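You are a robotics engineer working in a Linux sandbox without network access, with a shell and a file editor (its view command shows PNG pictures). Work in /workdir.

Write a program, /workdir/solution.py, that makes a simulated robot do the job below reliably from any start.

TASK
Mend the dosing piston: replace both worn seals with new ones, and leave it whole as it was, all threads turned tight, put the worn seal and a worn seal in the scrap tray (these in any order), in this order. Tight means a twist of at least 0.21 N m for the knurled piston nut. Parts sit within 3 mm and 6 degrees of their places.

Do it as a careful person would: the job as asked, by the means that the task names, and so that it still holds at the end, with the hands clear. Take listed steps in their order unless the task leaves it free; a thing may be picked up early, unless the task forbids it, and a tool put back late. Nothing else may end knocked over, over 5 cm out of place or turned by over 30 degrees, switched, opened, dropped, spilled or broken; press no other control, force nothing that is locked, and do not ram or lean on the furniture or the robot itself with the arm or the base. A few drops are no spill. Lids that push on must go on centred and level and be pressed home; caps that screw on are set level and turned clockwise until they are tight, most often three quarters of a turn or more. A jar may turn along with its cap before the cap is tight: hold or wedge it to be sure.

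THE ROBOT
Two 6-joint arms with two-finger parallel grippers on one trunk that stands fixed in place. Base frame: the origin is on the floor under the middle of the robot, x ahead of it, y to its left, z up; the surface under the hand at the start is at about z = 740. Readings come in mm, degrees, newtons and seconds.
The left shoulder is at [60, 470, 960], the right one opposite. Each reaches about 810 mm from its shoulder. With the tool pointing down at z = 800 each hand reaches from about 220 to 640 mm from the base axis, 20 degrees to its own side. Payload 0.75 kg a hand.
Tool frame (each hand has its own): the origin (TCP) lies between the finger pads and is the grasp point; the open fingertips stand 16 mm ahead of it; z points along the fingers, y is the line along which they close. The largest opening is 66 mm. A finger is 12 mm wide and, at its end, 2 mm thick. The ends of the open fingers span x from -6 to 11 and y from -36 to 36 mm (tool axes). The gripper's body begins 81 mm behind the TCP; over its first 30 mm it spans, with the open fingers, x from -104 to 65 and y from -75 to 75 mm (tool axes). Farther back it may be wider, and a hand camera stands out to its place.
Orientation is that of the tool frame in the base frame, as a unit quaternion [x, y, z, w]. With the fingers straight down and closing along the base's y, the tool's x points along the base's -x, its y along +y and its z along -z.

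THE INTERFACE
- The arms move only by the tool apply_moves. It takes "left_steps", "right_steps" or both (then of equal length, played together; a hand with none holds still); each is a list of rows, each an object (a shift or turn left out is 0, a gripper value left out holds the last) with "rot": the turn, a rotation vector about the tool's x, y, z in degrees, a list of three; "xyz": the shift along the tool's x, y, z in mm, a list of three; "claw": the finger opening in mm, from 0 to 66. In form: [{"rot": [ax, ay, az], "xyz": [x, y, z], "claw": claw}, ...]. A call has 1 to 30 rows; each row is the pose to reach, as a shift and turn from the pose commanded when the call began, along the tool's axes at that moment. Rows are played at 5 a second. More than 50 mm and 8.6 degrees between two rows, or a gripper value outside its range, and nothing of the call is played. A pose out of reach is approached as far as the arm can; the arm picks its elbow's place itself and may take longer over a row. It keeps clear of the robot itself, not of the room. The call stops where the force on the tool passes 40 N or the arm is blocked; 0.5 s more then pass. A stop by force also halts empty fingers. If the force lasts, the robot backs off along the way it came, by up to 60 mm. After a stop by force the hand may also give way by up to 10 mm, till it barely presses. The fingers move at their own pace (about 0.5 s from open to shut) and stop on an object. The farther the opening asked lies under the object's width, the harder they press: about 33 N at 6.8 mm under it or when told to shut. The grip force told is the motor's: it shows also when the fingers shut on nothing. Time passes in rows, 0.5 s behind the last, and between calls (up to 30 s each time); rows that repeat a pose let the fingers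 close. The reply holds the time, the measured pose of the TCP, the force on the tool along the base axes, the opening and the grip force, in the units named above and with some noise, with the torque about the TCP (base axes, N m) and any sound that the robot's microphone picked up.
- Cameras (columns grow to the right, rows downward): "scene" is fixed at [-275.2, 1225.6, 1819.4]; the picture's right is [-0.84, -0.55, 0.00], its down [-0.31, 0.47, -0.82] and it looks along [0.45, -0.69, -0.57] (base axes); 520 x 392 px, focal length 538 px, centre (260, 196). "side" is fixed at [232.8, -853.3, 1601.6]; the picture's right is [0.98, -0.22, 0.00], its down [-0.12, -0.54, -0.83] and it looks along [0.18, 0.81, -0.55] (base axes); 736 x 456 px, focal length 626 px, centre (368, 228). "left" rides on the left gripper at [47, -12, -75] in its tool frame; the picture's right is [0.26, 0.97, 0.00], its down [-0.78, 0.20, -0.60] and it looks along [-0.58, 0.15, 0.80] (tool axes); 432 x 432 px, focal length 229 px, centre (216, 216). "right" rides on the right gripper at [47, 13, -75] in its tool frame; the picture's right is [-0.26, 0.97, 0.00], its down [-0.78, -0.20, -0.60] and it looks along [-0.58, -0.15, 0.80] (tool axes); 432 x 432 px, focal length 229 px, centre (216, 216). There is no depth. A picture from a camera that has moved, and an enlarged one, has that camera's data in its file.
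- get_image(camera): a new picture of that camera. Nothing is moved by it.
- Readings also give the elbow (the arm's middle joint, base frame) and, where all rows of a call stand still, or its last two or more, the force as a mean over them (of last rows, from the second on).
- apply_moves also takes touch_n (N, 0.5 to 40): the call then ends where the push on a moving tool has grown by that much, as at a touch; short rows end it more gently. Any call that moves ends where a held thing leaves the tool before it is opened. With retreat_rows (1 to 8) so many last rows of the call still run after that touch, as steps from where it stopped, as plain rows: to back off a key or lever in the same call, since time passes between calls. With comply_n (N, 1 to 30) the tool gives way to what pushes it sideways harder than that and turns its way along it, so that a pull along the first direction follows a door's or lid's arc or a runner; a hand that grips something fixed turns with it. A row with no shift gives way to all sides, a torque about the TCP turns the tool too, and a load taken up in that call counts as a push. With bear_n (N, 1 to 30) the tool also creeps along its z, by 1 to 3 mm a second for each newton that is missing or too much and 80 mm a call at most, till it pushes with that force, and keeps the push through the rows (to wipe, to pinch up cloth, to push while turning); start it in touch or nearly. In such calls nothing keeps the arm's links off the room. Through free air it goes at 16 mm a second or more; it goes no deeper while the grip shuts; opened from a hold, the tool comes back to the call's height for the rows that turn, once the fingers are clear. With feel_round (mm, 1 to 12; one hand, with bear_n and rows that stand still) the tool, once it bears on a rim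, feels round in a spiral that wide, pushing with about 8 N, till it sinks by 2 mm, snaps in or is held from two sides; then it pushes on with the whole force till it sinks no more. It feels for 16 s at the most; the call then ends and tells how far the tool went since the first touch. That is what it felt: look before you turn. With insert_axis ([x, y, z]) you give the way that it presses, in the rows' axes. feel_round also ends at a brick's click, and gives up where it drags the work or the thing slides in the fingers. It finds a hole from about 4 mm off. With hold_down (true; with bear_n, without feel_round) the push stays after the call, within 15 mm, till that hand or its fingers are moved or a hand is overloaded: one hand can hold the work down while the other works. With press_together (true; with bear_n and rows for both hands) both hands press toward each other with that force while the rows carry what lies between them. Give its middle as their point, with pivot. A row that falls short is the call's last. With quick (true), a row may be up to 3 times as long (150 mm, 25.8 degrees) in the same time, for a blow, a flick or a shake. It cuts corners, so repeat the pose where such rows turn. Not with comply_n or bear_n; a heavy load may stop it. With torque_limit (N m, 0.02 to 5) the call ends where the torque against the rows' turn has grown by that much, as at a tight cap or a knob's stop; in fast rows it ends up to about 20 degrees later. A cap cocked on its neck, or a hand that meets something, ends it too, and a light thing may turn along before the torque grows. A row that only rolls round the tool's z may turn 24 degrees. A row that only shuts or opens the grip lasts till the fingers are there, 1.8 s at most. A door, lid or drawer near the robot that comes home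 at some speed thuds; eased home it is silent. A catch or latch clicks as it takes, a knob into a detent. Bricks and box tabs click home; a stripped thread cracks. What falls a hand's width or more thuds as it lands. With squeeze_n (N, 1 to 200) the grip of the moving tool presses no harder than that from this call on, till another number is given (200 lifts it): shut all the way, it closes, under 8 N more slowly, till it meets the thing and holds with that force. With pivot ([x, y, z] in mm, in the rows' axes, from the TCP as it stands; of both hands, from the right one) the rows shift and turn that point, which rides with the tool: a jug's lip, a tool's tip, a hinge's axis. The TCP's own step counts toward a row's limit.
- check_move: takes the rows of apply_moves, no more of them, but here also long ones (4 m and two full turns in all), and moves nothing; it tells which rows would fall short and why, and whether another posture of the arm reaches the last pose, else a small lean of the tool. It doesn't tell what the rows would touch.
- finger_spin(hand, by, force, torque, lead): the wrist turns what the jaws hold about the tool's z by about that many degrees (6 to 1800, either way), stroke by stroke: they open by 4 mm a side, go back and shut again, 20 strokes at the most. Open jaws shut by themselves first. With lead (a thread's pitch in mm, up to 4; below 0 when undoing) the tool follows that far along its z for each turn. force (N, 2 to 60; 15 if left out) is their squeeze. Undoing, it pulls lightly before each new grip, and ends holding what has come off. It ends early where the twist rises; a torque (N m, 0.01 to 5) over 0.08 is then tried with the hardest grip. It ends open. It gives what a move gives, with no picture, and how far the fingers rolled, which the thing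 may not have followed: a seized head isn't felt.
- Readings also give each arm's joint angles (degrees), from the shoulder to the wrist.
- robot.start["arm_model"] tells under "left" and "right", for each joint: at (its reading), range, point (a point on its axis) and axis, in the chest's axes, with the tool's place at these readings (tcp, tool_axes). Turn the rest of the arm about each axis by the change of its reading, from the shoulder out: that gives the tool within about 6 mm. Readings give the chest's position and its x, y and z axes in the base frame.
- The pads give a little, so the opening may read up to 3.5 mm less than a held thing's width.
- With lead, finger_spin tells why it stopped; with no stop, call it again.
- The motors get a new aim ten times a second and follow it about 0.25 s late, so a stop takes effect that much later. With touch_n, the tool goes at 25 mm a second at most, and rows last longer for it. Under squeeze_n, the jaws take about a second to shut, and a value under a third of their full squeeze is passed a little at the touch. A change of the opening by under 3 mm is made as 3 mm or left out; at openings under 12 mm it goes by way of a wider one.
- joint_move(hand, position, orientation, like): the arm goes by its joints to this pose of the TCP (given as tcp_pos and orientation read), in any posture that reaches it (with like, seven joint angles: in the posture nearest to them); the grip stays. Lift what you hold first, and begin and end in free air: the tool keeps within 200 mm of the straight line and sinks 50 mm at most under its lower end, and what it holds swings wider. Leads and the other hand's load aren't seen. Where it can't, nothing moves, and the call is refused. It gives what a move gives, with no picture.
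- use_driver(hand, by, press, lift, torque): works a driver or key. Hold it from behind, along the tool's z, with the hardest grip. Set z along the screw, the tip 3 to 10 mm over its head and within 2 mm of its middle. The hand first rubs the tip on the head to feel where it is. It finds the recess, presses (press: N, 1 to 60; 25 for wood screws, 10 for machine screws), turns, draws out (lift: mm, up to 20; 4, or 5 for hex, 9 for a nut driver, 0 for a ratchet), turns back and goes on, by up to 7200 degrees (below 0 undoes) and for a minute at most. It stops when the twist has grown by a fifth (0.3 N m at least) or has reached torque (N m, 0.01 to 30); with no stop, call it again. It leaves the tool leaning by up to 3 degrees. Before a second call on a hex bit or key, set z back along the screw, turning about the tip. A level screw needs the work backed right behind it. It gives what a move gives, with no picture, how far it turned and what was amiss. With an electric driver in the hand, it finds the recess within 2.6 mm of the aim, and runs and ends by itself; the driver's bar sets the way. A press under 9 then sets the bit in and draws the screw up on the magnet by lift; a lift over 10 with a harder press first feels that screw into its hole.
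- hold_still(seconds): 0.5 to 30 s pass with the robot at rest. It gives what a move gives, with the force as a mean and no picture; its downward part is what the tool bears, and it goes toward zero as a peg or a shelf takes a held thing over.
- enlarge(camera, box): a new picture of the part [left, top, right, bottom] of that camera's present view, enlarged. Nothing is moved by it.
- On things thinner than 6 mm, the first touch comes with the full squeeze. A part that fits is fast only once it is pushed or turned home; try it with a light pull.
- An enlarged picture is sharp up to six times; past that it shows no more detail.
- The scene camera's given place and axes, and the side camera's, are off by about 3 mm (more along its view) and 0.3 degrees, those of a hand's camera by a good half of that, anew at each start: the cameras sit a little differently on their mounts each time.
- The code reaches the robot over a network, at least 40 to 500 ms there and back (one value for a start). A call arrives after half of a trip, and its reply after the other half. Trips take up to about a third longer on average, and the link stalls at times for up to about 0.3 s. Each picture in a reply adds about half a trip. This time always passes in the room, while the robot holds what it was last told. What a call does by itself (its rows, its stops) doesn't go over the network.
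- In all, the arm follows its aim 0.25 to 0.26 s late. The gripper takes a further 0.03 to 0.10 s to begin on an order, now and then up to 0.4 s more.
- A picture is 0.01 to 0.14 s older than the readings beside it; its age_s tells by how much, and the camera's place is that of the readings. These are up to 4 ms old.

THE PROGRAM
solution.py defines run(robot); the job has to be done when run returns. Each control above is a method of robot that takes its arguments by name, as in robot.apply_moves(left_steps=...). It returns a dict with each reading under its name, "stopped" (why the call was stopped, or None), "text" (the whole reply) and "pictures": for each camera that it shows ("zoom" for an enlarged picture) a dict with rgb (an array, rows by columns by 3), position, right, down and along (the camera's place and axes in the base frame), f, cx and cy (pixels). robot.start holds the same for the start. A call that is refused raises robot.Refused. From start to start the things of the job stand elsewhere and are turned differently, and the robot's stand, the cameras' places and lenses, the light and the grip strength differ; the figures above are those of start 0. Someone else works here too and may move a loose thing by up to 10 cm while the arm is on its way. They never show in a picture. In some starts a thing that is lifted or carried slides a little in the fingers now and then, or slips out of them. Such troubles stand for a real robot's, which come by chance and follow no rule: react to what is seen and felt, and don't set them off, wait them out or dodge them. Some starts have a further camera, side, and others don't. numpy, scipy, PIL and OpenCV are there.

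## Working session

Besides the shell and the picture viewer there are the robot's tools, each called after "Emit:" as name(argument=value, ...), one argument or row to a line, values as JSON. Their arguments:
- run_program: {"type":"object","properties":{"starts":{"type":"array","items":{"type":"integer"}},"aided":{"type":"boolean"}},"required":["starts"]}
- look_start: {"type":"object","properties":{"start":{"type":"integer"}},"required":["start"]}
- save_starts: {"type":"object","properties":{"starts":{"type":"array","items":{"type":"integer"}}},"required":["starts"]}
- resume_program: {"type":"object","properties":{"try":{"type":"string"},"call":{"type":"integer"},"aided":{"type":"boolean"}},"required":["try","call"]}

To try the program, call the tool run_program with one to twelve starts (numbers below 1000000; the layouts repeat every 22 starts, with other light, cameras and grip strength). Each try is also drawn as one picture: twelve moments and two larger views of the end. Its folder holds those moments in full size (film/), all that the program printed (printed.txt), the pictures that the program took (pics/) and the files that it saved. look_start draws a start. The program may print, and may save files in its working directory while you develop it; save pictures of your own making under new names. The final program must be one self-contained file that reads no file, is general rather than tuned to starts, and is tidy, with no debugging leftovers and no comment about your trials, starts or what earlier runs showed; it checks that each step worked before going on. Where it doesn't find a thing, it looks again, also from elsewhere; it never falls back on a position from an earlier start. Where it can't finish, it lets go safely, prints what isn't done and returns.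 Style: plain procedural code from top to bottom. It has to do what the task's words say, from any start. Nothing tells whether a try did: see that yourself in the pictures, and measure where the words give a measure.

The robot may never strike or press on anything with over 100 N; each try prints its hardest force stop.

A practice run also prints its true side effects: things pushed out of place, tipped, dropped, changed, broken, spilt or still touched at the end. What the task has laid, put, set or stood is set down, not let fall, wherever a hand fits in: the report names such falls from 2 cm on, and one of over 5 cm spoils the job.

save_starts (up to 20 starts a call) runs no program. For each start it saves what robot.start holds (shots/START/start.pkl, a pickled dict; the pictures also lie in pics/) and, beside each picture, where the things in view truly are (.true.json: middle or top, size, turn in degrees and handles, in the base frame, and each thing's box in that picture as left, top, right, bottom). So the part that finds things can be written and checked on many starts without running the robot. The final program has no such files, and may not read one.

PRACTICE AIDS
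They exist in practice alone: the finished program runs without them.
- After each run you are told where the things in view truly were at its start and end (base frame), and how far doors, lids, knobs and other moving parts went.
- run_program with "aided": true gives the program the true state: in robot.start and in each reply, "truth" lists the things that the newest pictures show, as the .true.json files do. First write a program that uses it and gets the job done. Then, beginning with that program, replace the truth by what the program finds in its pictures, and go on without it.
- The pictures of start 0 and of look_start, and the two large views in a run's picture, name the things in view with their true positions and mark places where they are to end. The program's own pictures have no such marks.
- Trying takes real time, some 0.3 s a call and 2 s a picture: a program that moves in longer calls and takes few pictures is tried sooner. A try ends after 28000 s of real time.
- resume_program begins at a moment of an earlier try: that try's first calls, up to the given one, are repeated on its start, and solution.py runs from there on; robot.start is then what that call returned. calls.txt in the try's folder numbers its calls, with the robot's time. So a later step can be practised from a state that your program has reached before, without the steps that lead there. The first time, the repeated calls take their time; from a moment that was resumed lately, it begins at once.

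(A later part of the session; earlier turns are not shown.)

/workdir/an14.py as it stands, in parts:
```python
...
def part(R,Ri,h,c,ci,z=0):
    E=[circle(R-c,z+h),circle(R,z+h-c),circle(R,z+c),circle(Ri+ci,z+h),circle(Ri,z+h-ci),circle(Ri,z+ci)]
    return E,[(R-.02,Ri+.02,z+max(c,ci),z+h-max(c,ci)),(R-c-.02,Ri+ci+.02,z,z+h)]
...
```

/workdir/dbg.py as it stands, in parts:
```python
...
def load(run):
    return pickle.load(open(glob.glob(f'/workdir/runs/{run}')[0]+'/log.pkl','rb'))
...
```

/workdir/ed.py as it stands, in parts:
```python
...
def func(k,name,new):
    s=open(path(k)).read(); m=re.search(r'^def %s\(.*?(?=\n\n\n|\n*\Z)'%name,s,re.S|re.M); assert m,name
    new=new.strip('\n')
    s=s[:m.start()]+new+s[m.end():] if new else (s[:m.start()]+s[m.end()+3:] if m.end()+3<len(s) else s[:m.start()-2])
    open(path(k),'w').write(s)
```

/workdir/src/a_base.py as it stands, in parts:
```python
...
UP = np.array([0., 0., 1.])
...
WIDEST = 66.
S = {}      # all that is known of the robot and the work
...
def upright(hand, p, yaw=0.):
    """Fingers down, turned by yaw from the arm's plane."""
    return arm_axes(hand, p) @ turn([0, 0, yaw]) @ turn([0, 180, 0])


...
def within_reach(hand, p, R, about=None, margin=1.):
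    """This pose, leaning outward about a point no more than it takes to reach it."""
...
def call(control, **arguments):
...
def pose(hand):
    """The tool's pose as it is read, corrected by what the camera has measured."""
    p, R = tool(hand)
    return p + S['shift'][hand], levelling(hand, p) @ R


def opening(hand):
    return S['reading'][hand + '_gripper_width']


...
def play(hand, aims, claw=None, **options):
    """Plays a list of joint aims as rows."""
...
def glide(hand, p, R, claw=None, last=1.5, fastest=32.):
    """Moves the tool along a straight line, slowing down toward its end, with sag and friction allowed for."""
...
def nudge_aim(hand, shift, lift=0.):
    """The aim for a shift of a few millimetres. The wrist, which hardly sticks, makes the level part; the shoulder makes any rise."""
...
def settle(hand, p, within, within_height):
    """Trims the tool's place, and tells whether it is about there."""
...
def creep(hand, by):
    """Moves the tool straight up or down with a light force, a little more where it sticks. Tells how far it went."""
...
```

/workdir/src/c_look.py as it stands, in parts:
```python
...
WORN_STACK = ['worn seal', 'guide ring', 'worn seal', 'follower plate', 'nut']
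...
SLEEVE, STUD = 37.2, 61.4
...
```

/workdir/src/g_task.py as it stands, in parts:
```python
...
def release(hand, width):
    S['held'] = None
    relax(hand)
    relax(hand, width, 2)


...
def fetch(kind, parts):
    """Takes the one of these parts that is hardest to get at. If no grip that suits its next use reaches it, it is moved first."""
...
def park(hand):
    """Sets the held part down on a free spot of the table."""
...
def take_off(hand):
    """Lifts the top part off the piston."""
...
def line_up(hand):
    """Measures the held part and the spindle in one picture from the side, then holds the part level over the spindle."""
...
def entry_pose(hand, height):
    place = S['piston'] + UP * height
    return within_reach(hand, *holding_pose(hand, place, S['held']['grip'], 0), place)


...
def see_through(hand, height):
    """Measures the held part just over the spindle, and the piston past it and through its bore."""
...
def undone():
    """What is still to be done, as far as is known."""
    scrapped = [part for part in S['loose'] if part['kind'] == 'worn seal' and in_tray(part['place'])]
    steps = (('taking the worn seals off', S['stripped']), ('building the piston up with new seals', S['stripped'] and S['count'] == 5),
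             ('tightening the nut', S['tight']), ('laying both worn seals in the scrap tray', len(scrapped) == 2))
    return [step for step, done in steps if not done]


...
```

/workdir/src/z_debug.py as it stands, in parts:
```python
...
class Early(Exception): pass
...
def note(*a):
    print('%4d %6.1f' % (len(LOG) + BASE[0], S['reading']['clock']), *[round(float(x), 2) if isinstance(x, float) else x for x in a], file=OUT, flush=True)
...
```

```bash
cd /workdir; for d in runs/022_* runs/024_*; do echo == $d; awk '/shut new seal/{f=1} f&&/shut|through|settled|crept|entered|seated|TROUBLE|STOPPED/{print} /seated|TROUBLE/{f=0}' $d/log.txt | sed 's/  */ /g' | cut -d' ' -f4- | tr '\n' ';' | sed 's/;shut/\nshut/g; s/through \([^]]*\]\)[^;]*;/thr \1;/g; s/crept [-0-9.]* /c/g; s/new seal//g' | cut -c1-330; echo; done
```

```text
== runs/022_start1
shut  47.4 4.3 [-0.24 0.07 -0.92];thr [-0.17 -0.09 0. ];settled 0 [0.1 0.11 1.41];c-12.7;entered [ 0.5 -0.49 -7.29];seated [ 0.07 -0.09 0.51] [-1.0, 0.2, 11.4]
shut  48.0 3.6 [-0.38 0.28 0.85];thr [ 0.77 0.25 -0.89];settled 2 [ 0.36 -0.11 0.25];c-11.5;entered [ 1.06 -0.51 -7.25];seated [ 0.48 -0.47 -2.15] [-0.7, 1.0, 6.9];

== runs/022_start11
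shut  46.2 3.5 [-0.48 -0.06 -1. ];thr [ 0.54 -0.13 -0.05];settled 0 [0.18 0.4 1.65];c-13.6;entered [ 0.08 -0.2 -7.95];seated [-0.29 -0.4 0.87] [-3.4, 1.2, 10.6]
shut  46.8 3.2 [-0.27 1.03 0.83];thr [ 0.24 0.63 -0.37];settled 2 [-0.29 0.08 0.94];c-12.0;entered [ 1.11 -0.72 -7.06];seated [ 0.84 -0.22 -1.48] [3.3, -1.6, 2.5];

== runs/022_start16
shut  47.6 5.1 [ 0.87 0.32 -1.83];settled 2 [ 0.13 0.19 -1.03]
shut  48.0 4.3 [ 0.73 0.69 -1.63];thr [ 1.19 -0.12 0.28];settled 1 [0.47 0.12 0.97];c-13.4;entered [-0.63 0.42 -8.43];seated [0.45 0.25 1.19] [-2.2, 3.2, 9.0]
shut  46.4 4.3 [-0.3 0.19 -2.02];thr [ 0.5 -1.31 -0.86];settled 1 [-0.06 0.18 -0.06];c-10.7;entered [ 0.04 -0.12 -6.76];seated [ 0.92 0.15 -1.4 ] [0.9, 0.0, 9.1];

== runs/022_start7
shut  47.2 4.3 [-1.75 0.11 -1.09];thr [0.15 0.1 0.47];settled 10 [ 0.38 0.2 -3.02];c-7.5;c-7.9;entered [ 0.58 0.8 -6.92];seated [-0.17 0.07 1.3 ] [-0.5, 0.9, 8.1]
shut  45.8 3.9 [0.32 1.09 1.19];thr [-0.31 0.22 -0.37];settled 0 [-0.25 0.31 0.98];c-13.2;entered [-0.15 0.11 -8.22];seated [ 0.16 0.32 -0.68] [-1.0, -1.4, 8.3];

== runs/024_start0
shut  45.6 4.9 [ 0.83 -0.66 1.28];settled 1 [-0.33 -0.25 -0.26]
shut  47.5 5.7 [ 0.07 -0.55 0.44];thr [ 0.67 -1.06 -0.14];settled 7 [-0.33 0.43 0.22];c-7.7;c-12.0;entered [-0.03 -0.37 -7.78];seated [0.01 0.3 0.54] [-0.6, -0.4, 8.7]
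shut  46.1 4.2 [ 1.05 -1.97 5. ];thr [ 0.71 -0.47 -0.13];settled 8 [-0.06 0.17 2.14];c-10.1;c-11.5;c-10.6;entered [ 2.44 -1.43 -4.46];thr [ 0.83 0.23 -0.89];settled 0 [-0.06 0.39 -1.57];c-6.4;c-6.0;c-9.6;entered [ 0.34 -0.71 -7.17];seated [ 0.62 -0.83 -1.03] [-0.3, 0.3, 10.4];

== runs/024_start2
shut  48.2 3.6 [ 0.81 -0.27 -0.72];settled 3 [-0.27 0.35 -1.26]
shut  46.2 4.1 [ 0.53 -0.15 1.94];thr [ 0.4 -1.31 0.62];settled 2 [-0.18 0.15 -0.3 ];c-11.9;entered [-0.58 0.65 -8.2 ];seated [-0.89 0.18 0.52] [-1.8, 2.3, 10.1]
shut  47.7 3.2 [ 0.94 -0.92 -0.2 ];thr [ 0.63 -1.58 -0.97];settled 0 [-0.48 -0.05 1.04];c-9.1;c-12.0;entered [-0.58 -0.35 -6.96];seated [ 1.59 -1.54 -1.57] [-0.1, -0.2, 3.8];

== runs/024_start21
shut  47.2 5.1 [-0.29 0.3 -0.55];thr [ 0.13 -0.63 0.01];settled 1 [ 0.34 -0.27 0.35];c-10.9;entered [ 0.74 -1.57 -6.55];STOPPED stopped in row 7 (left hand): the held thing left the tool; the commanded pose is now the measured one [];TROUBLE the  is not seen in the fingers
shut  47.0 4.4 [-1.26 2.4 -1.76];thr [ 0.25 -0.01 0.19];settled 6 [ 0.17 0.45 -0.17];c-10.5;entered [ 0.77 -0.75 -6.67];STOPPED stopped in row 7 (left hand): the held thing left the tool; the commanded pose is now the measured one [];seated [ 8.26 -10.84 13.93] [-4.2, 3.3, 10.4]
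shut  46.5 3.8 [ 0.71 -0.9 0.69];thr [ 0.14 -0.36 0.09];settled 2 [ 0.39 -0.01 -0.39];c-6.4;c-9.0;c-10.6;entered [ 2.19 -2.41 -6.99];STOPPED stopped in row 7 (left hand): the held thing left the tool; the commanded pose is now the measured one [];seated [ 2.47 -3.06 -11.86] [-2.0, 0.6, 6.8];

== runs/024_start3
shut  47.8 5.0 [0.54 0.65 0.78];thr [-0.2 -0.34 -0.03];settled 1 [-0.41 0.26 -1.56];c-9.4;entered [-0.51 -0.44 -6.96];seated [ 0.11 -1.36 -0.59] [-2.7, 2.9, 9.2]
shut  47.8 5.0 [-0.06 -0.1 -0.21];thr [-0.2 -0.3 -0.8];settled 0 [-0.34 -0.24 -0.25];c-8.8;c-12.5;entered [ 0.26 -0.44 -8.75];seated [ 0.4 -1.18 -2.36] [-1.9, 2.3, 7.8];

== runs/024_start5
shut  47.3 4.3 [ 0.3 0.23 -0.61];thr [0.61 0.86 0.12];settled 3 [-0.21 -0.12 -0.38];c-12.0;entered [ 0.49 -0.62 -8.38];seated [0.51 0.38 0.84] [-1.8, 2.0, 8.0]
shut  46.8 4.1 [ 0.64 -1.07 1.39];thr [ 1.46 -0.7 -0.25];settled 2 [-0.45 0.01 -0.91];c-6.7;c-7.9;c-9.4;entered [ 1.95 -1.39 -6.31];seated [ 0.9 -0.04 3.82] [-2.1, 1.3, 10.5];

== runs/024_start8
shut  47.7 4.7 [1.35 0.22 0.05];thr [ 0.31 -0.07 0.24];settled 3 [-0.34 0.13 0.87];c-10.1;c-13.8;entered [ 0.16 -0.67 -8.93];seated [ 0.52 -0.68 0.59] [-5.2, 5.1, 9.6]
shut  47.8 3.8 [-0.29 1.26 1.18];thr [-0.23 -0.73 -0.94];settled 2 [0.22 0.24 1.91];c-14.2;entered [-0.08 -0.06 -8.29];seated [ 0.77 -0.39 -0.91] [0.9, -3.0, 2.4];
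```

```bash
cd /workdir; sed -n 90,135p runs/024_start21/log.txt | cut -c1-150; python3 - <<'EOF'
import pickle
d=pickle.load(open('runs/024_start21/log.pkl','rb'))
for i in range(186,204):
    c,a,r,p,_=d['log'][i]
    t=[(x['name'],x.get('middle')) for x in r.get('truth',[]) if x['name']=='new seal']
    print(i+1,c,len(a.get('left_steps',[])),r.get('left_tcp_pos'),r.get('left_contact_force'),r.get('left_gripper_width'),t if p else '')
print(d['log'][190][2]['truth'][0])
EOF
```

```text
 171  316.6 CHECKPOINT build 0
 171  316.6 PICK new seal left [463. 131. 742.] cost 127 lean 2 yaw 30 room 8
 174  324.9   measure [ 1.43 -2.78  0.06] [ 0.16 -0.14] 0.79 [-0.53  0.09  3.82]
 176  327.3   measure [ 0.22  0.1  -0.85] [-0.07  0.14] 0.86 [-0.39  0.02  3.82]
 179  331.9    settled 2 [-0.59  0.6  -0.85]
 180  334.6   shut new seal 47.2 5.1 [-0.29  0.3  -0.55]
 184  340.3   held [ 2.19  0.3  18.48] [-1.52  0.3   0.86] [-0.66  0.76] 0.76
 184  340.3   measure [ 0.3  -0.3  -0.11] [0.08 0.18] 0.74 [-0.27 -0.11  3.82]
 187  345.3   held [ 2.99  0.05 16.92] [ 0.8  -0.25 -1.55] [-1.9   0.31] 0.83
 187  345.3   through [ 0.13 -0.63  0.01] [-0.01  0.17] 0.72
 188  347.5    settled 1 [ 0.34 -0.27  0.35]
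 189  349.6    crept -13.05 -10.9
 189  349.6   entered [ 0.74 -1.57 -6.55]
 190  352.2 STOPPED stopped in row 7 (left hand): the held thing left the tool; the commanded pose is now the measured one []
 192  354.2   held [ 1.99  0.82 18.28] [-0.99  0.76  1.36] [ 9.2  -2.81] 0.33
 192  354.2   held [ 2.31  0.52 26.2 ] [-0.68  0.47  9.28] [ 9.72 -2.58] 0.4
 192  354.2 TROUBLE the new seal is not seen in the fingers
 193  356.9    crept 10 10.8
 202  376.6   leaflet 396 [161.   0.   0.] 0.0 231.0
 202  376.6   tray 0.97216797 [391.78 301.72 740.34] 0.0
 202  376.6   spotted new seal [454.78  54.72 740.34] 0.97
 202  376.6   spotted guide ring [276.78 218.72 740.34] 0.96
 202  376.6   spotted follower plate [276.78 112.72 740.34] 0.95
 202  376.6   spotted nut [356.78  42.72 740.34] 0.89
 202  376.6   spotted worn seal [284.78  -5.28 740.34] 0.87
 202  376.6   spotted worn seal [256.78 340.72 740.34] 0.85
 202  376.6 PARK new seal left [363. -29. 740.] cost 58 lean 1 yaw 0 room 21
 204  384.7   spot [np.float64(0.0), np.float64(0.12), np.float64(0.0), np.float64(0.0), np.float64(0.0)]
 208  392.3   down [-1.61  1.12 -0.05]
 214  401.3   stack [0.69 0.46 0.34 0.36 0.2  0.18 0.17 0.18 0.17 0.19 0.17]
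 214  401.3   measure [-0.89  0.42  0.22] [-0.11 -0.04] 0.69 [-0.26  0.18  3.82]
 220  420.6   leaflet 426 [161.44 -24.06   0.  ] 1.0 259.05
 220  420.6   tray 0.9962289 [390.89 303.14 740.56] 0.0
 220  420.6   spotted new seal [453.89  57.14 740.56] 0.98
 220  420.6   spotted guide ring [275.89 221.14 740.56] 0.97
 220  420.6   spotted follower plate [275.89 113.14 740.56] 0.95
 220  420.6   spotted nut [355.89  43.14 740.56] 0.92
 220  420.6   spotted new seal [355.89 -20.86 740.56] 0.9
 220  420.6   spotted worn seal [283.89  -4.86 740.56] 0.87
 220  420.6   spotted worn seal [255.89 341.14 740.56] 0.85
 220  420.6 CHECKPOINT build 0
 220  420.6 PICK new seal left [356. -21. 741.] cost 1 lean 0 yaw 10 room 22
 223  430.0   measure [ 1.47 -3.53  1.27] [-0.15 -0.06] 0.83 [-0.23  0.34  3.82]
 225  432.3   measure [ 0.49 -0.67  0.01] [0.07 0.22] 0.88 [-0.08  0.16  3.82]
 227  436.0    settled 1 [-0.36  0.5  -0.06]
 228  438.6   shut new seal 47.0 4.4 [-1.26  2.4  -1.76]
187 enlarge 0 None None None [('new seal', None), ('new seal', None)]
188 apply_moves 1 [394.8, 160.7, 873.9] [0.1, 0.2, -0.9] 49.0 
189 apply_moves 4 [395.2, 159.4, 863.0] [-4.3, 4.2, 5.5] 48.8 
190 apply_moves 7 [395.2, 160.7, 836.3] [-0.1, 0.1, 0.6] 43.0 
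191 apply_moves 3 [395.8, 160.2, 831.8] [-0.3, 0.8, 6.4] 42.2 
192 enlarge 0 None None None [('new seal', None), ('new seal', None)]
193 apply_moves 4 [396.5, 159.3, 842.6] [0.6, -1.2, -1.7] 42.0 
194 apply_moves 2 [397.6, 157.9, 874.9] [0.1, -0.1, -1.2] 42.0 
195 apply_moves 3 [397.5, 157.6, 925.9] [1.1, -0.6, -3.3] 42.0 
196 joint_move 0 [397.1, 157.7, 927.1] [0.4, 0.9, -0.9] 42.0 
197 apply_moves 20 [394.2, 162.3, 1032.0] [-2.7, 1.9, -2.4] 42.0 
198 get_image 0 None None None [('new seal', None), ('new seal', None)]
199 apply_moves 20 [392.7, 162.1, 1037.7] [3.0, -2.4, -0.3] 42.0 
200 get_image 0 None None None [('new seal', None), ('new seal', None)]
201 apply_moves 20 [392.5, 161.6, 1035.1] [-0.6, 0.4, 0.8] 42.0 
202 get_image 0 None None None [('new seal', None), ('new seal', None)]
203 apply_moves 22 [366.3, -34.7, 926.6] [-4.3, 6.6, -0.7] 42.0 
204 enlarge 0 None None None [('new seal', None), ('new seal', None)]
{'name': 'new seal', 'centre': [393.0, 162.0, 850.0], 'size': [50.0, 48.0, 11.0], 'yaw': 139.0, 'tilt': 16, 'foot_top_z': [836.0, 863.0]}
```

```bash
cd /workdir; cat > exp/seal.py <<'EOF'
def truth(hand, tag):
    r = call('get_image', camera=hand)
    t = [x for x in r['truth'] if x['name'] == 'new seal' and x['centre'][2] > 800]
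    note('   TRUTH', tag, [(x['centre'], x['size'], x.get('tilt')) for x in t], pose(hand)[0] - S['piston'], S['reading'][hand + '_contact_force'], opening(hand))
def put_on(hand, depth, off):
    height = SLEEVE
    line_up(hand)
    glide(hand, *entry_pose(hand, height + 4), fastest=8)
    see_through(hand, height)
    p, R = entry_pose(hand, height)
    settle(hand, p + np.r_[off, 4], .5, 3.)
    creep(hand, p[2] - depth - pose(hand)[0][2])
    note('  entered', pose(hand)[0] - p)
    truth(hand, 'entered')
    release(hand, WIDEST)
    truth(hand, 'released')
    R = upright(hand, S['piston'])
    top = S['piston'] + UP * (SLEEVE + 16) - R @ [3.8, 0, 14.7]
    glide(hand, *within_reach(hand, np.r_[pose(hand)[0][:2], top[2]], R))
    glide(hand, *within_reach(hand, top, R), 36)
    settle(hand, top, 1., 3.)
    for z in (SLEEVE, SLEEVE - 8, 11, 5):
        glide(hand, top + UP * (z - SLEEVE - 16), R, last=2, fastest=5)
        truth(hand, 'push %d' % z)
    S['count'] += 1
def build_piston():
    WORN_STACK[0] = 'new seal'
    for depth, off in ((3, [0, 0]), (7, [0, 0]), (3, [1.2, -1.2]), (7, [1.2, -1.2])):
        note('TRIAL', depth, off)
        hand = fetch('new seal', [[part for part in S['loose'] if part['kind'] == 'new seal'][-1]])
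        try:
            put_on(hand, depth, off)
            take_off(hand); park(hand)
        except Trouble as t:
            note('TROUBLE', t); raise Early()
    raise Early()
EOF
./build.sh src/a_base.py src/b_fit.py src/c_look.py src/d_spot.py src/e_plan.py src/f_move.py src/g_task.py src/z_debug.py exp/seal.py
```

```text
(no output)
```

Emit:
resume_program(
  try="024_start21",
  call=171,
  aided=true,
)

```text
start 21: the program ran to its end; ended at 554 s after 159 calls; force stops 0; side effects: none; picture: runs/027_start21/film.png
truly, at the start (base frame, mm): new seal middle [465.0, 128.0, 745.0], turned 179.0 degrees; guide ring middle [392.0, 163.0, 834.0], turned -90.0 degrees; new seal middle [454.0, 54.0, 745.0], turned 116.0 degrees; follower plate middle [392.0, 163.0, 858.0], turned -90.0 degrees; knurled piston nut middle [392.0, 163.0, 872.0], turned -90.0 degrees; worn seal middle [392.0, 163.0, 820.0], turned -90.0 degrees; worn seal middle [392.0, 163.0, 847.0], turned -90.0 degrees; scrap top [391.0, 302.0, 744.0], turned -91.0 degrees; white spares box left front ear middle [280.0, -115.0, 741.0], turned to -0.0 degrees (shut 90.0, open 0.0); white spares box left side middle [372.0, -115.0, 741.0], turned to -0.0 degrees (shut 90.0, open 0.0); white spares box left back ear middle [464.0, -116.0, 741.0], turned to 0.0 degrees (shut 90.0, open 0.0); white spares box front wall middle [280.0, -222.0, 741.0], turned to -0.0 degrees (shut 90.0, open 0.0); white spares box wall top middle [251.0, -222.0, 741.0], turned to -0.0 degrees (shut 90.0, open 0.0); white spares box inner wall middle [223.0, -222.0, 741.0], turned to -0.0 degrees (shut 90.0, open 0.0); white spares box middle [372.0, -222.0, 741.0], turned -90.0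 degrees; white spares box back wall middle [465.0, -222.0, 741.0], turned to -0.0 degrees (shut 90.0, open 0.0)
truly, at the end (base frame, mm): new seal middle [465.0, 128.0, 745.0], turned 179.0 degrees; new seal middle [395.0, 160.0, 851.0], turned 93.0 degrees; follower plate middle [277.0, 112.0, 745.0], turned -106.0 degrees; knurled piston nut middle [357.0, 43.0, 748.0], turned -28.0 degrees; worn seal middle [258.0, 339.0, 745.0], turned -31.0 degrees; worn seal middle [285.0, -5.0, 745.0], turned -112.0 degrees; scrap top [391.0, 302.0, 744.0], turned -91.0 degrees; coil plug middle [327.0, 443.0, 754.0], turned -90.0 degrees; coil plug middle [327.0, 503.0, 754.0], turned -90.0 degrees; seal tin middle [272.0, -433.0, 750.0], turned -78.0 degrees; bronze silencer middle [404.0, 467.0, 770.0], turned -90.0 degrees; bronze silencer middle [404.0, 537.0, 770.0], turned -90.0 degrees; coil plug middle [327.0, 563.0, 754.0], turned -90.0 degrees; fuse carton middle [362.0, -437.0, 750.0], turned -96.0 degrees; pressure gauge middle [460.0, 467.0, 778.0], turned -90.0 degrees; white spares box right front ear middle [280.0, -330.0, 741.0], turned to -0.0 degrees (shut 90.0, open 0.0)
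truly, parts that move: white spares box left front ear turns from 90 (shut) to 0 (open) degrees: -0 at the start, -0 to -0 on the way, -0 at the end; white spares box left side turns from 90 (shut) to 0 (open) degrees: -0 at the start, -0 to -0 on the way, -0 at the end; white spares box left back ear turns from 90 (shut) to 0 (open) degrees: 0 at the start, 0 to 0 on the way, 0 at the end; white spares box front wall turns from 90 (shut) to 0 (open) degrees: -0 at the start, -0 to -0 on the way, -0 at the end; white spares box wall top turns from 90 (shut) to 0 (open) degrees: -0 at the start, -0 to -0 on the way, -0 at the end; white spares box inner wall turns from 90 (shut) to 0 (open) degrees: -0 at the start, -0 to -0 on the way, -0 at the end; white spares box back wall turns from 90 (shut) to 0 (open) degrees: -0 at the start, -0 to -0 on the way, -0 at the end; white spares box left lid wing turns from 90 (shut) to 0 (open) degrees: 0 at the start, 0 to 0 on the way, 0 at the end
Not done: building the piston up with new seals, tightening the nut, laying both worn seals in the scrap tray.
```

```bash
cd /workdir; grep -v "measure\|spot\|PARK\|down" runs/027_start21/log.txt | sed 's/  */ /g' | cut -c1-170
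```

```text
 171 316.6 TRIAL 3 [0, 0]
 171 316.6 PICK new seal left [453. 57. 742.] cost 1 lean 0 yaw -10 room 20
 180 329.4 settled 3 [-0.3 0.07 -1.24]
 181 332.1 shut new seal 47.2 4.3 [-0.2 0.57 -0.34]
 185 337.3 held [ 2.11 0.34 17.74] [-1.39 0.34 0.22] [ 1.72 -0.02] 0.74
 188 342.3 held [ 2.94 0.12 16.2 ] [ 0.83 -0.21 -1.54] [ 0.22 -0.28] 0.83
 188 342.3 through [ 0.52 -0.54 -0.21] [0.03 0.11] 0.72
 189 344.4 settled 1 [-0.26 0.4 -0.58]
 190 346.0 crept -6.42 -6.6
 190 346.0 entered [-0.46 0.8 -3.18]
 191 346.0 TRUTH entered [([392.0, 163.0, 854.0], [50.0, 48.0, 11.0], 2)] [ 1.71 -1.27 50.21] [-2.0, 1.7, -0.1] 48.8
 194 349.2 TRUTH released [([392.0, 162.0, 820.0], [50.0, 48.0, 11.0], 0)] [ 1.51 -1.17 50.31] [0.1, 0.2, -0.6] 65.8
 196 352.7 settled 0 [ 0.32 -0.29 -0.19]
 198 354.4 TRUTH push 37 [([392.0, 162.0, 820.0], [50.0, 48.0, 11.0], 0)] [ 2.11 -2.17 49.81] [-0.1, 0.2, 1.5] 37.8
 200 356.2 TRUTH push 29 [([392.0, 162.0, 820.0], [50.0, 48.0, 11.0], 0)] [ 2.51 -2.77 43.81] [0.0, -2.4, 1.3] 37.8
 202 358.6 TRUTH push 11 [([392.0, 162.0, 820.0], [50.0, 48.0, 11.0], 0)] [ 2.21 -2.37 26.41] [1.1, 0.3, 4.2] 37.8
 204 360.7 TRUTH push 5 [([392.0, 162.0, 820.0], [50.0, 48.0, 11.0], 0)] [ 2.41 -2.37 26.21] [-3.3, 3.3, 13.2] 37.8
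 211 370.8 settled 2 [ 0.48 -0.64 0.23]
 212 372.4 shut new seal 46.8 32.9 [ 0.68 -0.94 0.33]
 222 389.6 TRIAL 7 [0, 0]
 222 389.6 PICK new seal left [427. 44. 742.] cost 4 lean 0 yaw 30 room 21
 231 403.2 settled 1 [-0.73 -0.28 0.9 ]
 232 406.0 shut new seal 46.0 4.6 [-1.23 -0.08 0.9 ]
 236 411.7 held [ 1.64 0.42 19.7 ] [-1.86 0.42 2.18] [1.13 0.1 ] 0.73
 239 416.7 held [ 2.33 0.24 18.37] [ 0.69 -0.18 -1.33] [-0. -0.23] 0.82
 239 416.7 through [ 0.17 -0.34 -0.04] [0.03 0.22] 0.72
 241 420.1 settled 2 [ 0.24 -0.13 -1.36]
 242 421.9 crept -9.64 -4.9
 243 423.6 crept -9.64 -10.2
 243 423.6 entered [ 0.64 -0.33 -7.56]
 244 423.6 TRUTH entered [([393.0, 162.0, 849.0], [50.0, 48.0, 11.0], 8)] [ 2.24 -2.03 48. ] [-1.9, 1.7, 0.0] 47.5
 247 426.6 TRUTH released [([392.0, 162.0, 820.0], [50.0, 48.0, 11.0], 0)] [ 2.04 -1.63 48.1 ] [-1.4, 1.0, -0.1] 66.0
 249 430.3 settled 0 [ 0.75 -0.56 -0.8 ]
 251 432.0 TRUTH push 37 [([392.0, 162.0, 820.0], [50.0, 48.0, 11.0], 0)] [ 3.14 -2.73 52.4 ] [0.1, -0.7, 1.3] 36.0
 253 434.0 TRUTH push 29 [([392.0, 162.0, 820.0], [50.0, 48.0, 11.0], 0)] [ 2.34 -2.23 44.2 ] [-0.4, -0.2, 0.8] 36.0
 255 436.4 TRUTH push 11 [([392.0, 162.0, 820.0], [50.0, 48.0, 11.0], 0)] [ 1.94 -1.93 26.8 ] [-1.4, 2.0, 7.0] 36.0
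 257 438.5 TRUTH push 5 [([392.0, 162.0, 820.0], [50.0, 48.0, 11.0], 0)] [ 2.14 -1.93 26.7 ] [-3.7, 2.7, 16.1] 36.0
 262 446.3 settled 0 [0.28 0.5 0.37]
 263 447.9 shut new seal 46.5 33.1 [-0.02 0.4 0.17]
 273 465.2 TRIAL 3 [1.2, -1.2]
 273 465.2 PICK new seal left [428. 42. 744.] cost 0 lean 0 yaw 0 room 20
 283 478.6 settled 2 [-0.36 -0.03 -1.13]
 284 481.5 shut new seal 46.0 3.0 [ 0.34 -0.03 0.47]
 288 486.7 held [ 3. 0.14 23.44] [-0.5 0.14 5.92] [0.84 0.61] 0.72
 291 491.2 held [ 3.35 0.08 22.69] [ 0.35 -0.06 -0.75] [0.28 0.07] 0.81
 291 491.2 through [ 0.5 -0.66 0.4 ] [0.18 0.44] 0.75
 293 494.5 settled 2 [ 0.13 -0.32 0.92]
 294 496.3 crept -7.92 -4.1
 295 498.0 crept -7.92 -4.3
 296 499.7 crept -7.92 -5.2
 296 499.7 entered [ 3.73 -3.72 -0.28]
 297 499.7 TRUTH entered [([397.0, 158.0, 857.0], [50.0, 48.0, 11.0], 6)] [ 6.2 -6.15 59.58] [-1.1, 2.2, 7.4] 47.2
 300 502.7 TRUTH released [([395.0, 160.0, 851.0], [50.0, 48.0, 11.0], 31)] [ 5.5 -5.35 59.28] [-0.4, 1.1, -1.0] 66.0
 303 507.7 settled 1 [-0.39 0.13 1.58]
 305 509.6 TRUTH push 37 [([395.0, 160.0, 851.0], [50.0, 48.0, 11.0], 31)] [ 5. -4.85 61.08] [-1.3, 1.4, 13.5] 36.2
 307 512.0 TRUTH push 29 [([395.0, 160.0, 850.0], [50.0, 48.0, 11.0], 32)] [ 7.1 -6.35 59.08] [-0.9, 1.0, 18.6] 36.2
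 309 515.1 TRUTH push 11 [([395.0, 160.0, 850.0], [50.0, 48.0, 11.0], 33)] [11. -9.75 55.48] [-3.3, 2.6, 27.8] 36.2
 311 518.3 TRUTH push 5 [([395.0, 160.0, 850.0], [50.0, 48.0, 11.0], 33)] [ 12.2 -11.35 53.98] [-3.1, 3.7, 32.5] 36.2
 322 540.5 settled 2 [-0.42 -0.14 0.83]
 323 542.2 shut new seal 42.8 32.8 [1.68 1.06 1.03]
 323 542.2 TROUBLE the fingers did not shut on the new seal
 330 554.2 END real 137 s, cpu 7 s
```

```bash
cd /workdir; python3 - <<'EOF'
from ed import *
func('A','creep','''
def creep(hand, by):
    """Moves the tool straight up or down in small steps, with a light force that grows where it sticks. Tells how far it went."""
    start, way, extra, gone = pose(hand)[0], np.sign(by), 0., 0.
    while (by - gone) * way > 1.5 and extra < 8:
        play(hand, [nudge_aim(hand, np.r_[(start - pose(hand)[0])[:2], np.clip(by - gone, -3, 3)], extra * way)])
        before, gone = gone, pose(hand)[0][2] - start[2]
        extra += 2 * ((gone - before) * way < .8)
        note('   crept', by, pose(hand)[0] - start, extra, S['reading'][hand + '_contact_force'][2])  #D
    return gone
''')
EOF
cat > exp/seal.py <<'EOF'
def truth(hand, tag):
    r = call('get_image', camera=hand)
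    t = [x for x in r['truth'] if x['name'] == 'new seal' and x['centre'][2] > 800]
    note('   TRUTH', tag, [(x['centre'], x.get('tilt')) for x in t], pose(hand)[0] - S['piston'], S['reading'][hand + '_contact_force'], opening(hand), S['reading'][hand + '_finger_force'])
def put_on(hand, force, off):
    height = SLEEVE
    line_up(hand)
    glide(hand, *entry_pose(hand, height + 4), fastest=8)
    play(hand, [S['aim'][hand]] * 3, squeeze_n=force)
    see_through(hand, height)
    p, R = entry_pose(hand, height)
    settle(hand, p + np.r_[off, 4], .5, 3.)
    truth(hand, 'over')
    creep(hand, p[2] - 7 - pose(hand)[0][2])
    truth(hand, 'entered')
    creep(hand, -8)
    truth(hand, 'deeper')
    glide(hand, np.r_[pose(hand)[0][:2], p[2] - SLEEVE], R, last=2, fastest=5)
    truth(hand, 'down')
    release(hand, WIDEST)
    truth(hand, 'released')
    S['count'] += 1
def build_piston():
    WORN_STACK[0] = 'new seal'
    for force, off in ((2, [0, 0]), (1, [0, 0]), (2, [.6, -.6]), (1, [.6, .6]), (2, [-.6, .6])):
        note('TRIAL', force, off)
        hand = fetch('new seal', [[part for part in S['loose'] if part['kind'] == 'new seal'][-1]])
        try:
            put_on(hand, force, off)
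            take_off(hand); park(hand)
        except Trouble as t:
            note('TROUBLE', t); raise Early()
    raise Early()
EOF
./build.sh src/a_base.py src/b_fit.py src/c_look.py src/d_spot.py src/e_plan.py src/f_move.py src/g_task.py src/z_debug.py exp/seal.py
```

```text
(no output)
```

Emit:
resume_program(
  try="024_start21",
  call=171,
  aided=true,
)

```text
start 21: the program ran to its end; ended at 721 s after 291 calls; force stops 0; side effects: none; picture: runs/028_start21/film.png
truly, at the start (base frame, mm): new seal middle [465.0, 128.0, 745.0], turned 179.0 degrees; guide ring middle [392.0, 163.0, 834.0], turned -90.0 degrees; new seal middle [454.0, 54.0, 745.0], turned 116.0 degrees; follower plate middle [392.0, 163.0, 858.0], turned -90.0 degrees; knurled piston nut middle [392.0, 163.0, 872.0], turned -90.0 degrees; worn seal middle [392.0, 163.0, 820.0], turned -90.0 degrees; worn seal middle [392.0, 163.0, 847.0], turned -90.0 degrees; scrap top [391.0, 302.0, 744.0], turned -91.0 degrees; white spares box left front ear middle [280.0, -115.0, 741.0], turned to -0.0 degrees (shut 90.0, open 0.0); white spares box left side middle [372.0, -115.0, 741.0], turned to -0.0 degrees (shut 90.0, open 0.0); white spares box left back ear middle [464.0, -116.0, 741.0], turned to 0.0 degrees (shut 90.0, open 0.0); white spares box front wall middle [280.0, -222.0, 741.0], turned to -0.0 degrees (shut 90.0, open 0.0); white spares box wall top middle [251.0, -222.0, 741.0], turned to -0.0 degrees (shut 90.0, open 0.0); white spares box inner wall middle [223.0, -222.0, 741.0], turned to -0.0 degrees (shut 90.0, open 0.0); white spares box middle [372.0, -222.0, 741.0], turned -90.0 degrees; white spares box back wall middle [465.0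, -222.0, 741.0], turned to -0.0 degrees (shut 90.0, open 0.0)
truly, at the end (base frame, mm): new seal middle [465.0, 128.0, 745.0], turned 179.0 degrees; new seal middle [430.0, 43.0, 745.0], turned 131.0 degrees; follower plate middle [277.0, 112.0, 745.0], turned -106.0 degrees; knurled piston nut middle [357.0, 43.0, 748.0], turned -28.0 degrees; worn seal middle [258.0, 339.0, 745.0], turned -31.0 degrees; worn seal middle [285.0, -5.0, 745.0], turned -112.0 degrees; scrap top [391.0, 302.0, 744.0], turned -91.0 degrees; coil plug middle [327.0, 443.0, 754.0], turned -90.0 degrees; coil plug middle [327.0, 503.0, 754.0], turned -90.0 degrees; seal tin middle [272.0, -433.0, 750.0], turned -78.0 degrees; bronze silencer middle [404.0, 467.0, 770.0], turned -90.0 degrees; bronze silencer middle [404.0, 537.0, 770.0], turned -90.0 degrees; coil plug middle [327.0, 563.0, 754.0], turned -90.0 degrees; fuse carton middle [362.0, -437.0, 750.0], turned -96.0 degrees; pressure gauge middle [460.0, 467.0, 778.0], turned -90.0 degrees; white spares box right front ear middle [280.0, -330.0, 741.0], turned to -0.0 degrees (shut 90.0, open 0.0)
truly, parts that move: white spares box left front ear turns from 90 (shut) to 0 (open) degrees: -0 at the start, -0 to -0 on the way, -0 at the end; white spares box left side turns from 90 (shut) to 0 (open) degrees: -0 at the start, -0 to -0 on the way, -0 at the end; white spares box left back ear turns from 90 (shut) to 0 (open) degrees: 0 at the start, 0 to 0 on the way, 0 at the end; white spares box front wall turns from 90 (shut) to 0 (open) degrees: -0 at the start, -0 to -0 on the way, -0 at the end; white spares box wall top turns from 90 (shut) to 0 (open) degrees: -0 at the start, -0 to -0 on the way, -0 at the end;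 white spares box inner wall turns from 90 (shut) to 0 (open) degrees: -0 at the start, -0 to -0 on the way, -0 at the end; white spares box back wall turns from 90 (shut) to 0 (open) degrees: -0 at the start, -0 to -0 on the way, -0 at the end; white spares box left lid wing turns from 90 (shut) to 0 (open) degrees: 0 at the start, 0 to 0 on the way, 0 at the end
Not done: building the piston up with new seals, tightening the nut, laying both worn seals in the scrap tray.
```

```bash
cd /workdir; grep  "TRIAL\|TRUTH\|crept\|TROUBLE\|STOPPED" runs/028_start21/log.txt | sed 's/  */ /g' | cut -d' ' -f4- | cut -c1-130
```

```text
TRIAL 2 [0, 0]
TRUTH over [([393.0, 163.0, 861.0], 2)] [ 2.54 -2.05 58.2 ] [-0.3, 1.5, -0.9] 48.8 3.9
crept -10.96 [ 0.9 0. -2.7] 0.0 0.3
crept -10.96 [ 0.5 -0.5 -5.1] 0.0 -0.5
crept -10.96 [ 0.5 -0.9 -6. ] 0.0 0.8
crept -10.96 [ 0.1 -0.4 -8.2] 0.0 0.6
crept -10.96 [-0.3 -0.2 -9.5] 0.0 1.5
TRUTH entered [([392.0, 163.0, 851.0], 2)] [ 2.24 -2.25 48.7 ] [-1.8, 1.4, 1.5] 48.8 4.2
crept -8 [ 0.1 -0.5 -2.4] 0.0 0.0
crept -8 [ 0.6 -0.8 -4.6] 0.0 1.4
crept -8 [ 0.1 -0.4 -7.5] 0.0 0.5
TRUTH deeper [([392.0, 163.0, 844.0], 3)] [ 2.34 -2.65 41.2 ] [-2.1, 1.8, 0.5] 48.8 4.2
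TRUTH down [([392.0, 163.0, 820.0], 0)] [ 1.64 -2.35 15.9 ] [1.0, -2.3, 5.9] 49.0 2.7
TRUTH released [([392.0, 163.0, 820.0], 0)] [ 1.54 -1.95 14.8 ] [0.8, -0.9, -0.4] 66.0 0.1
TRIAL 1 [0, 0]
TRUTH over [([392.0, 163.0, 860.0], 2)] [ 5.89 -5.91 59.5 ] [-0.3, 0.3, -0.3] 47.5 3.8
crept -9.46 [ 0.9 -0.8 -0.4] 2.0 1.1
crept -9.46 [ 0.3 -0.2 -3.2] 2.0 1.0
crept -9.46 [ 0.4 -0.4 -5.3] 2.0 1.1
crept -9.46 [ 0.2 -0.6 -7.7] 2.0 1.3
crept -9.46 [ 0.3 -0.3 -8.8] 2.0 1.5
TRUTH entered [([392.0, 162.0, 851.0], 1)] [ 6.19 -6.21 50.7 ] [0.3, 0.7, 1.5] 47.5 4.2
crept -8 [ 0.2 -0.4 -1.8] 0.0 1.0
crept -8 [ 0.3 -0.5 -3.6] 0.0 1.7
crept -8 [ 0.3 -0.5 -4.8] 0.0 3.5
crept -8 [ 0.4 -0.5 -5.6] 0.0 1.3
crept -8 [ 0.2 -0.6 -6.8] 0.0 3.3
TRUTH deeper [([392.0, 162.0, 844.0], 2)] [ 6.39 -6.81 43.9 ] [-0.6, 0.2, 3.3] 47.5 3.0
TRUTH down [([392.0, 163.0, 820.0], 0)] [ 6.39 -6.01 18.8 ] [-0.7, -1.5, 4.4] 47.5 2.9
TRUTH released [([392.0, 163.0, 820.0], 0)] [ 5.89 -5.51 18.9 ] [-1.0, 1.0, -1.4] 65.5 0.1
TRIAL 2 [0.6, -0.6]
TRUTH over [([392.0, 162.0, 860.0], 2)] [ 1.83 -1.89 62.5 ] [-0.6, 0.6, 0.6] 47.2 3.9
crept -10.09 [-0.2 0.1 -3.9] 0.0 0.8
crept -10.09 [ 0.2 -0.4 -6.2] 0.0 3.4
crept -10.09 [ 0.1 -0.3 -9.2] 0.0 2.6
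TRUTH entered [([392.0, 162.0, 851.0], 3)] [ 1.93 -2.19 53.3 ] [0.1, 0.2, 2.6] 47.2 3.9
crept -8 [-0.4 0.7 -4.9] 0.0 0.0
crept -8 [-0.1 0.3 -7.8] 0.0 3.5
TRUTH deeper [([392.0, 162.0, 843.0], 4)] [ 1.83 -1.89 45.5 ] [-0.9, 0.7, 3.5] 47.2 4.1
TRUTH down [([392.0, 162.0, 820.0], 0)] [ 1.33 -1.49 22.7 ] [-0.3, 0.2, 7.1] 47.2 4.0
TRUTH released [([392.0, 163.0, 820.0], 0)] [ 0.93 -0.99 22.8 ] [-0.1, -0.2, -0.8] 66.0 0.1
TRIAL 1 [0.6, 0.6]
TRUTH over [([393.0, 163.0, 859.0], 2)] [ 3.39 -1.83 54.38] [2.1, -2.1, -1.1] 47.2 3.5
crept -8.53 [-0.2 -0.2 0.1] 2.0 -0.4
crept -8.53 [-0.3 -0.2 -2. ] 2.0 0.6
crept -8.53 [ 0.7 -1.2 -1.9] 4.0 1.1
crept -8.53 [ 0.1 -0.9 -3.7] 4.0 1.9
crept -8.53 [-0.5 -0.6 -6.9] 4.0 0.7
crept -8.53 [ -0.8 -0.7 -10.9] 4.0 1.3
TRUTH entered [([392.0, 163.0, 848.0], 3)] [ 2.59 -2.53 43.48] [-2.8, 1.9, 1.3] 47.2 3.3
crept -8 [-0.2 -0.1 -0.8] 0.0 1.3
crept -8 [ 0.1 -0.6 -2. ] 0.0 0.3
crept -8 [ 0.3 -0.6 -3.3] 0.0 0.7
crept -8 [ 0.5 -0.8 -3.6] 2.0 0.5
crept -8 [ 0. -0.1 -6.1] 2.0 0.3
crept -8 [-0.2 -0.4 -7.4] 2.0 0.7
TRUTH deeper [([392.0, 163.0, 840.0], 3)] [ 2.39 -2.93 36.08] [-2.3, 1.3, 0.7] 47.2 3.2
TRUTH down [([392.0, 163.0, 820.0], 0)] [ 2.49 -1.93 16.18] [0.1, 0.6, 2.6] 47.2 3.9
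TRUTH released [([392.0, 163.0, 820.0], 0)] [ 2.39 -1.83 16.28] [-1.2, -0.9, 0.2] 66.0 0.1
TRIAL 2 [-0.6, 0.6]
TRUTH over [([391.0, 163.0, 861.0], 2)] [ 1.34 -1.44 56.01] [2.0, -1.6, -0.2] 47.2 4.1
crept -10.25 [-0.4 0.4 -3.5] 0.0 1.3
crept -10.25 [ 0.3 -0.2 -6.2] 0.0 1.4
crept -10.25 [ 0.1 -0.2 -8.2] 0.0 1.0
crept -10.25 [ 0.4 -0.2 -10.4] 0.0 0.1
TRUTH entered [([392.0, 163.0, 850.0], 2)] [ 1.74 -1.64 45.61] [0.0, -0.6, 0.1] 47.2 3.5
crept -8 [-0.1 0.2 -1. ] 0.0 1.7
crept -8 [-0.3 0.2 -3.4] 0.0 0.8
crept -8 [ 0.5 -0.5 -6. ] 0.0 1.3
crept -8 [-0.4 0.1 -7.5] 0.0 1.4
TRUTH deeper [([392.0, 163.0, 842.0], 2)] [ 1.34 -1.54 38.11] [0.2, -1.9, 1.4] 47.2 4.0
TRUTH down [([392.0, 162.0, 821.0], 0)] [ 1.64 -2.14 16.11] [-0.3, 0.1, 5.2] 47.2 3.9
TRUTH released [([392.0, 163.0, 820.0], 0)] [ 1.14 -1.14 16.31] [-2.4, 1.2, -0.4] 66.0 0.1
```

```bash
cd /workdir; grep -B4 "slipped" runs/0[12]*_start*/log.txt | grep -v "measure\|spot\|leaflet\| tray" | sed 's/  */ /g; s/runs\///; s/log.txt//' | cut -c1-150 | head -70
```

```text
018_start116/- 84 139.0 nut [-0.26 -0.11 8.26] 0.85 [-1.17 1.59 31.38] [-0.45 0.74]
018_start116/- 85 140.2 settled 1 [0.59 0.21 0.4 ]
018_start116/- 86 141.6 shut nut 27.8 32.6
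018_start116/: 87 143.8 TROUBLE the nut slipped out of the fingers
--
018_start117/- 100 176.0 nut [0.14 1.04 9.31] 0.75 [ 0.54 -1.15 36.03] [-0.9 -1. ]
018_start117/- 103 179.7 settled 3 [ 0.09 -0.09 -0.9 ]
018_start117/- 104 181.3 shut nut 29.0 33.2
018_start117/: 105 183.7 TROUBLE the nut slipped out of the fingers
--
019_start116/- 494 694.6 settled 3 [ 0.1 -0.63 -1.07]
019_start116/- 495 696.1 shut nut 28.8 33.0
019_start116/- 496 697.2 turn -104 -104.4 0.01 26.8
019_start116/: 497 698.9 TROUBLE the nut slipped out of the fingers
--
019_start116/- 536 756.7 settled 1 [ 0.3 -0.57 0.57]
019_start116/- 537 758.1 shut nut 29.2 33.5
019_start116/- 538 759.2 turn -104 -105.1 -0.08 28.0
019_start116/: 539 760.9 TROUBLE the nut slipped out of the fingers
--
019_start116/- 622 861.3 settled 3 [-0.78 0.1 0.35]
019_start116/- 623 862.7 shut nut 29.0 33.3
019_start116/- 624 863.7 turn -104 -105.1 -0.09 28.8
019_start116/: 625 865.5 TROUBLE the nut slipped out of the fingers
--
019_start116/- 645 905.6 nut [-0.1 -0.34 -0.42] 0.78 [-1.98 2.43 15.77] [-0.46 0.34]
019_start116/- 650 910.1 settled 5 [-0.09 0.02 -0.14]
019_start116/- 651 911.6 shut nut 29.0 33.6
019_start116/- 652 912.6 turn -104 -105.2 -0.0 28.8
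019_start116/: 653 913.6 TROUBLE the nut slipped out of the fingers
--
019_start116/- 744 1022.5 settled 1 [-0.5 -0.6 0.74]
019_start116/- 745 1024.0 shut nut 28.5 33.1
019_start116/- 746 1025.5 turn -104 -104.3 -0.0 28.5
019_start116/: 747 1027.5 TROUBLE the nut slipped out of the fingers
--
019_start116/- 779 1078.9 settled 2 [ 0.1 -0.38 -1.18]
019_start116/- 780 1080.4 shut nut 28.5 32.7
019_start116/- 781 1081.4 turn -104 -104.6 0.03 24.0
019_start116/: 782 1083.1 TROUBLE the nut slipped out of the fingers
--
019_start116/- 824 1144.1 settled 0 [-0.18 -0.73 0. ]
019_start116/- 825 1145.6 shut nut 28.5 32.8
019_start116/- 826 1146.6 turn -104 -104.4 0.12 24.8
019_start116/: 827 1148.2 TROUBLE the nut slipped out of the fingers
--
019_start116/- 850 1190.8 settled 2 [ 0.54 -0.32 -0.18]
019_start116/- 851 1192.3 shut nut 28.0 33.3
019_start116/- 852 1193.3 turn -104 -104.4 0.09 24.2
019_start116/: 853 1194.8 TROUBLE the nut slipped out of the fingers
--
019_start116/- 877 1238.8 settled 4 [ 0.14 -0.48 0.62]
019_start116/- 878 1240.2 shut nut 28.0 33.1
019_start116/- 879 1241.5 turn -104 -104.2 0.03 24.2
019_start116/: 880 1242.8 TROUBLE the nut slipped out of the fingers
--
019_start116/- 900 1282.8 settled 0 [ 0.02 0.16 -0.98]
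019_start116/- 901 1284.6 shut nut 28.0 33.0
019_start116/- 902 1286.2 turn -104 -104.1 0.14 24.5
019_start116/: 903 1287.7 TROUBLE the nut slipped out of the fingers
--
019_start116/- 923 1328.4 nut [-0.06 -0.6 -0.47] 0.77 [-2.06 2.62 15.57] [-0.56 0.2 ]
019_start116/- 925 1330.5 settled 2 [-0.4 0.37 -0.68]
019_start116/- 926 1332.4 shut nut 27.8 33.5
019_start116/- 927 1333.4 turn -104 -104.5 0.16 25.2
019_start116/: 928 1334.3 TROUBLE the nut slipped out of the fingers
--
019_start126/- 145 227.4 PARK follower plate left [303. 119. 744.] cost 49 lean 4 yaw 0 room 21
019_start126/- 149 231.3 HEARD ['heard: thud']
019_start126/: 149 232.9 TROUBLE the follower plate slipped out of the fingers
```

```bash
cd /workdir; grep -B3 "TROUBLE" runs/02[0-4]_start*/log.txt | grep -v "024_start21\|024_start5\|measure \[\|spot\|leaflet\| tray" | sed 's/  */ /g; s/runs\///; s/log.txt//' | cut -c1-150 | head -60
```

```text
021_start1/- 190 292.8 STOPPED stopped in row 8 (left hand): the held thing left the tool; the commanded pose is now the measured one []
021_start1/- 192 294.0 held [ 2.29 0.88 17.83] [ 1.19 0.47 -1.55] [12.1 -0.93] 0.34
021_start1/- 192 294.0 held [-6.09 -1.12 6.94] [ -7.2 -1.54 -12.44] [-1.81 4.02] 0.4
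021_start1/: 192 294.0 TROUBLE the new seal is not seen in the fingers
--
021_start1/- 301 489.2 shut new seal 46.1 3.1 [ 0.61 -0.98 1.62]
021_start1/- 303 490.2 HEARD ['heard: thud']
021_start1/- 303 492.2 STOPPED stopped in row 5 (left hand): the held thing left the tool; the commanded pose is now the measured one []
021_start1/: 303 492.2 TROUBLE the new seal slipped out of the fingers
--
021_start1/- 477 737.4 settled 4 [-0.3 0.75 -1.16]
021_start1/- 478 738.7 shut worn seal 40.3 30.0 [ 0. 0.35 -0.76]
021_start1/: 478 738.7 TROUBLE the fingers did not shut on the worn seal
--
021_start1/- 498 782.7 settled 1 [-0.36 0.29 -1.12]
021_start1/- 499 784.1 shut worn seal 40.6 29.9 [-0.36 0.19 -1.02]
021_start1/: 499 784.1 TROUBLE the fingers did not shut on the worn seal
--
021_start1/- 519 826.8 settled 1 [ 0.46 0.52 -0.09]
021_start1/- 520 828.2 shut worn seal 40.6 29.5 [ 1.06 -0.68 -0.59]
021_start1/: 520 828.2 TROUBLE the fingers did not shut on the worn seal
--
021_start1/- 542 868.4 settled 4 [-0.18 0.21 0.12]
021_start1/- 543 869.7 shut worn seal 40.0 29.2 [-0.28 0.11 0.22]
021_start1/: 543 869.7 TROUBLE the fingers did not shut on the worn seal
--
021_start1/- 563 906.1 settled 2 [0.7 0.5 0.59]
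021_start1/- 564 907.5 shut worn seal 39.7 30.6 [0.3 0.2 0.59]
021_start1/: 564 907.5 TROUBLE the fingers did not shut on the worn seal
--
021_start1/- 584 944.2 settled 2 [0.19 0.67 0.95]
021_start1/- 585 945.5 shut worn seal 39.7 30.2 [0.29 0.07 0.85]
021_start1/: 585 945.5 TROUBLE the fingers did not shut on the worn seal
--
021_start1/- 607 983.4 settled 4 [ 0.08 -0.57 -0.77]
021_start1/- 608 984.7 shut worn seal 39.4 30.4 [-0.22 -0.07 -0.67]
021_start1/: 608 984.7 TROUBLE the fingers did not shut on the worn seal
--
021_start1/- 627 1020.6 settled 1 [ 0.21 -0.44 0.28]
021_start1/- 628 1022.5 shut worn seal 40.3 28.5 [ 0.21 -0.54 0.28]
021_start1/: 628 1022.5 TROUBLE the fingers did not shut on the worn seal
--
021_start1/- 651 1065.1 settled 4 [ 0.13 -0.39 -0.02]
021_start1/- 652 1066.5 shut worn seal 40.6 30.1 [ 0.13 -0.29 0.08]
021_start1/: 652 1066.5 TROUBLE the fingers did not shut on the worn seal
--
021_start1/- 671 1103.7 settled 1 [-0.81 0.01 -0.57]
021_start1/- 672 1105.1 shut worn seal 39.4 30.3 [-0.61 -0.59 -0.57]
021_start1/: 672 1105.1 TROUBLE the fingers did not shut on the worn seal
--
021_start11/- 249 398.4 entered [-0.11 -0.08 -3.84]
021_start11/- 252 401.4 held [ 3.72 0.18 16.36] [ 0.18 -0.12 -2.37] [ 4.63 -1.18] 0.84
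021_start11/- 252 401.4 seated [ 0.67 -0.49 6.39] [-3.6, 1.2, 11.4]
021_start11/: 252 401.4 TROUBLE the new seal does not go home
--
021_start11/- 473 771.5 settled 3 [-0.45 0.78 -0.29]
021_start11/- 474 773.1 shut worn seal 39.9 30.5 [-1.35 1.38 0.21]
021_start11/: 474 773.1 TROUBLE the fingers did not shut on the worn seal
--
021_start11/- 494 816.1 settled 2 [-0.26 -0.49 -1.05]
```

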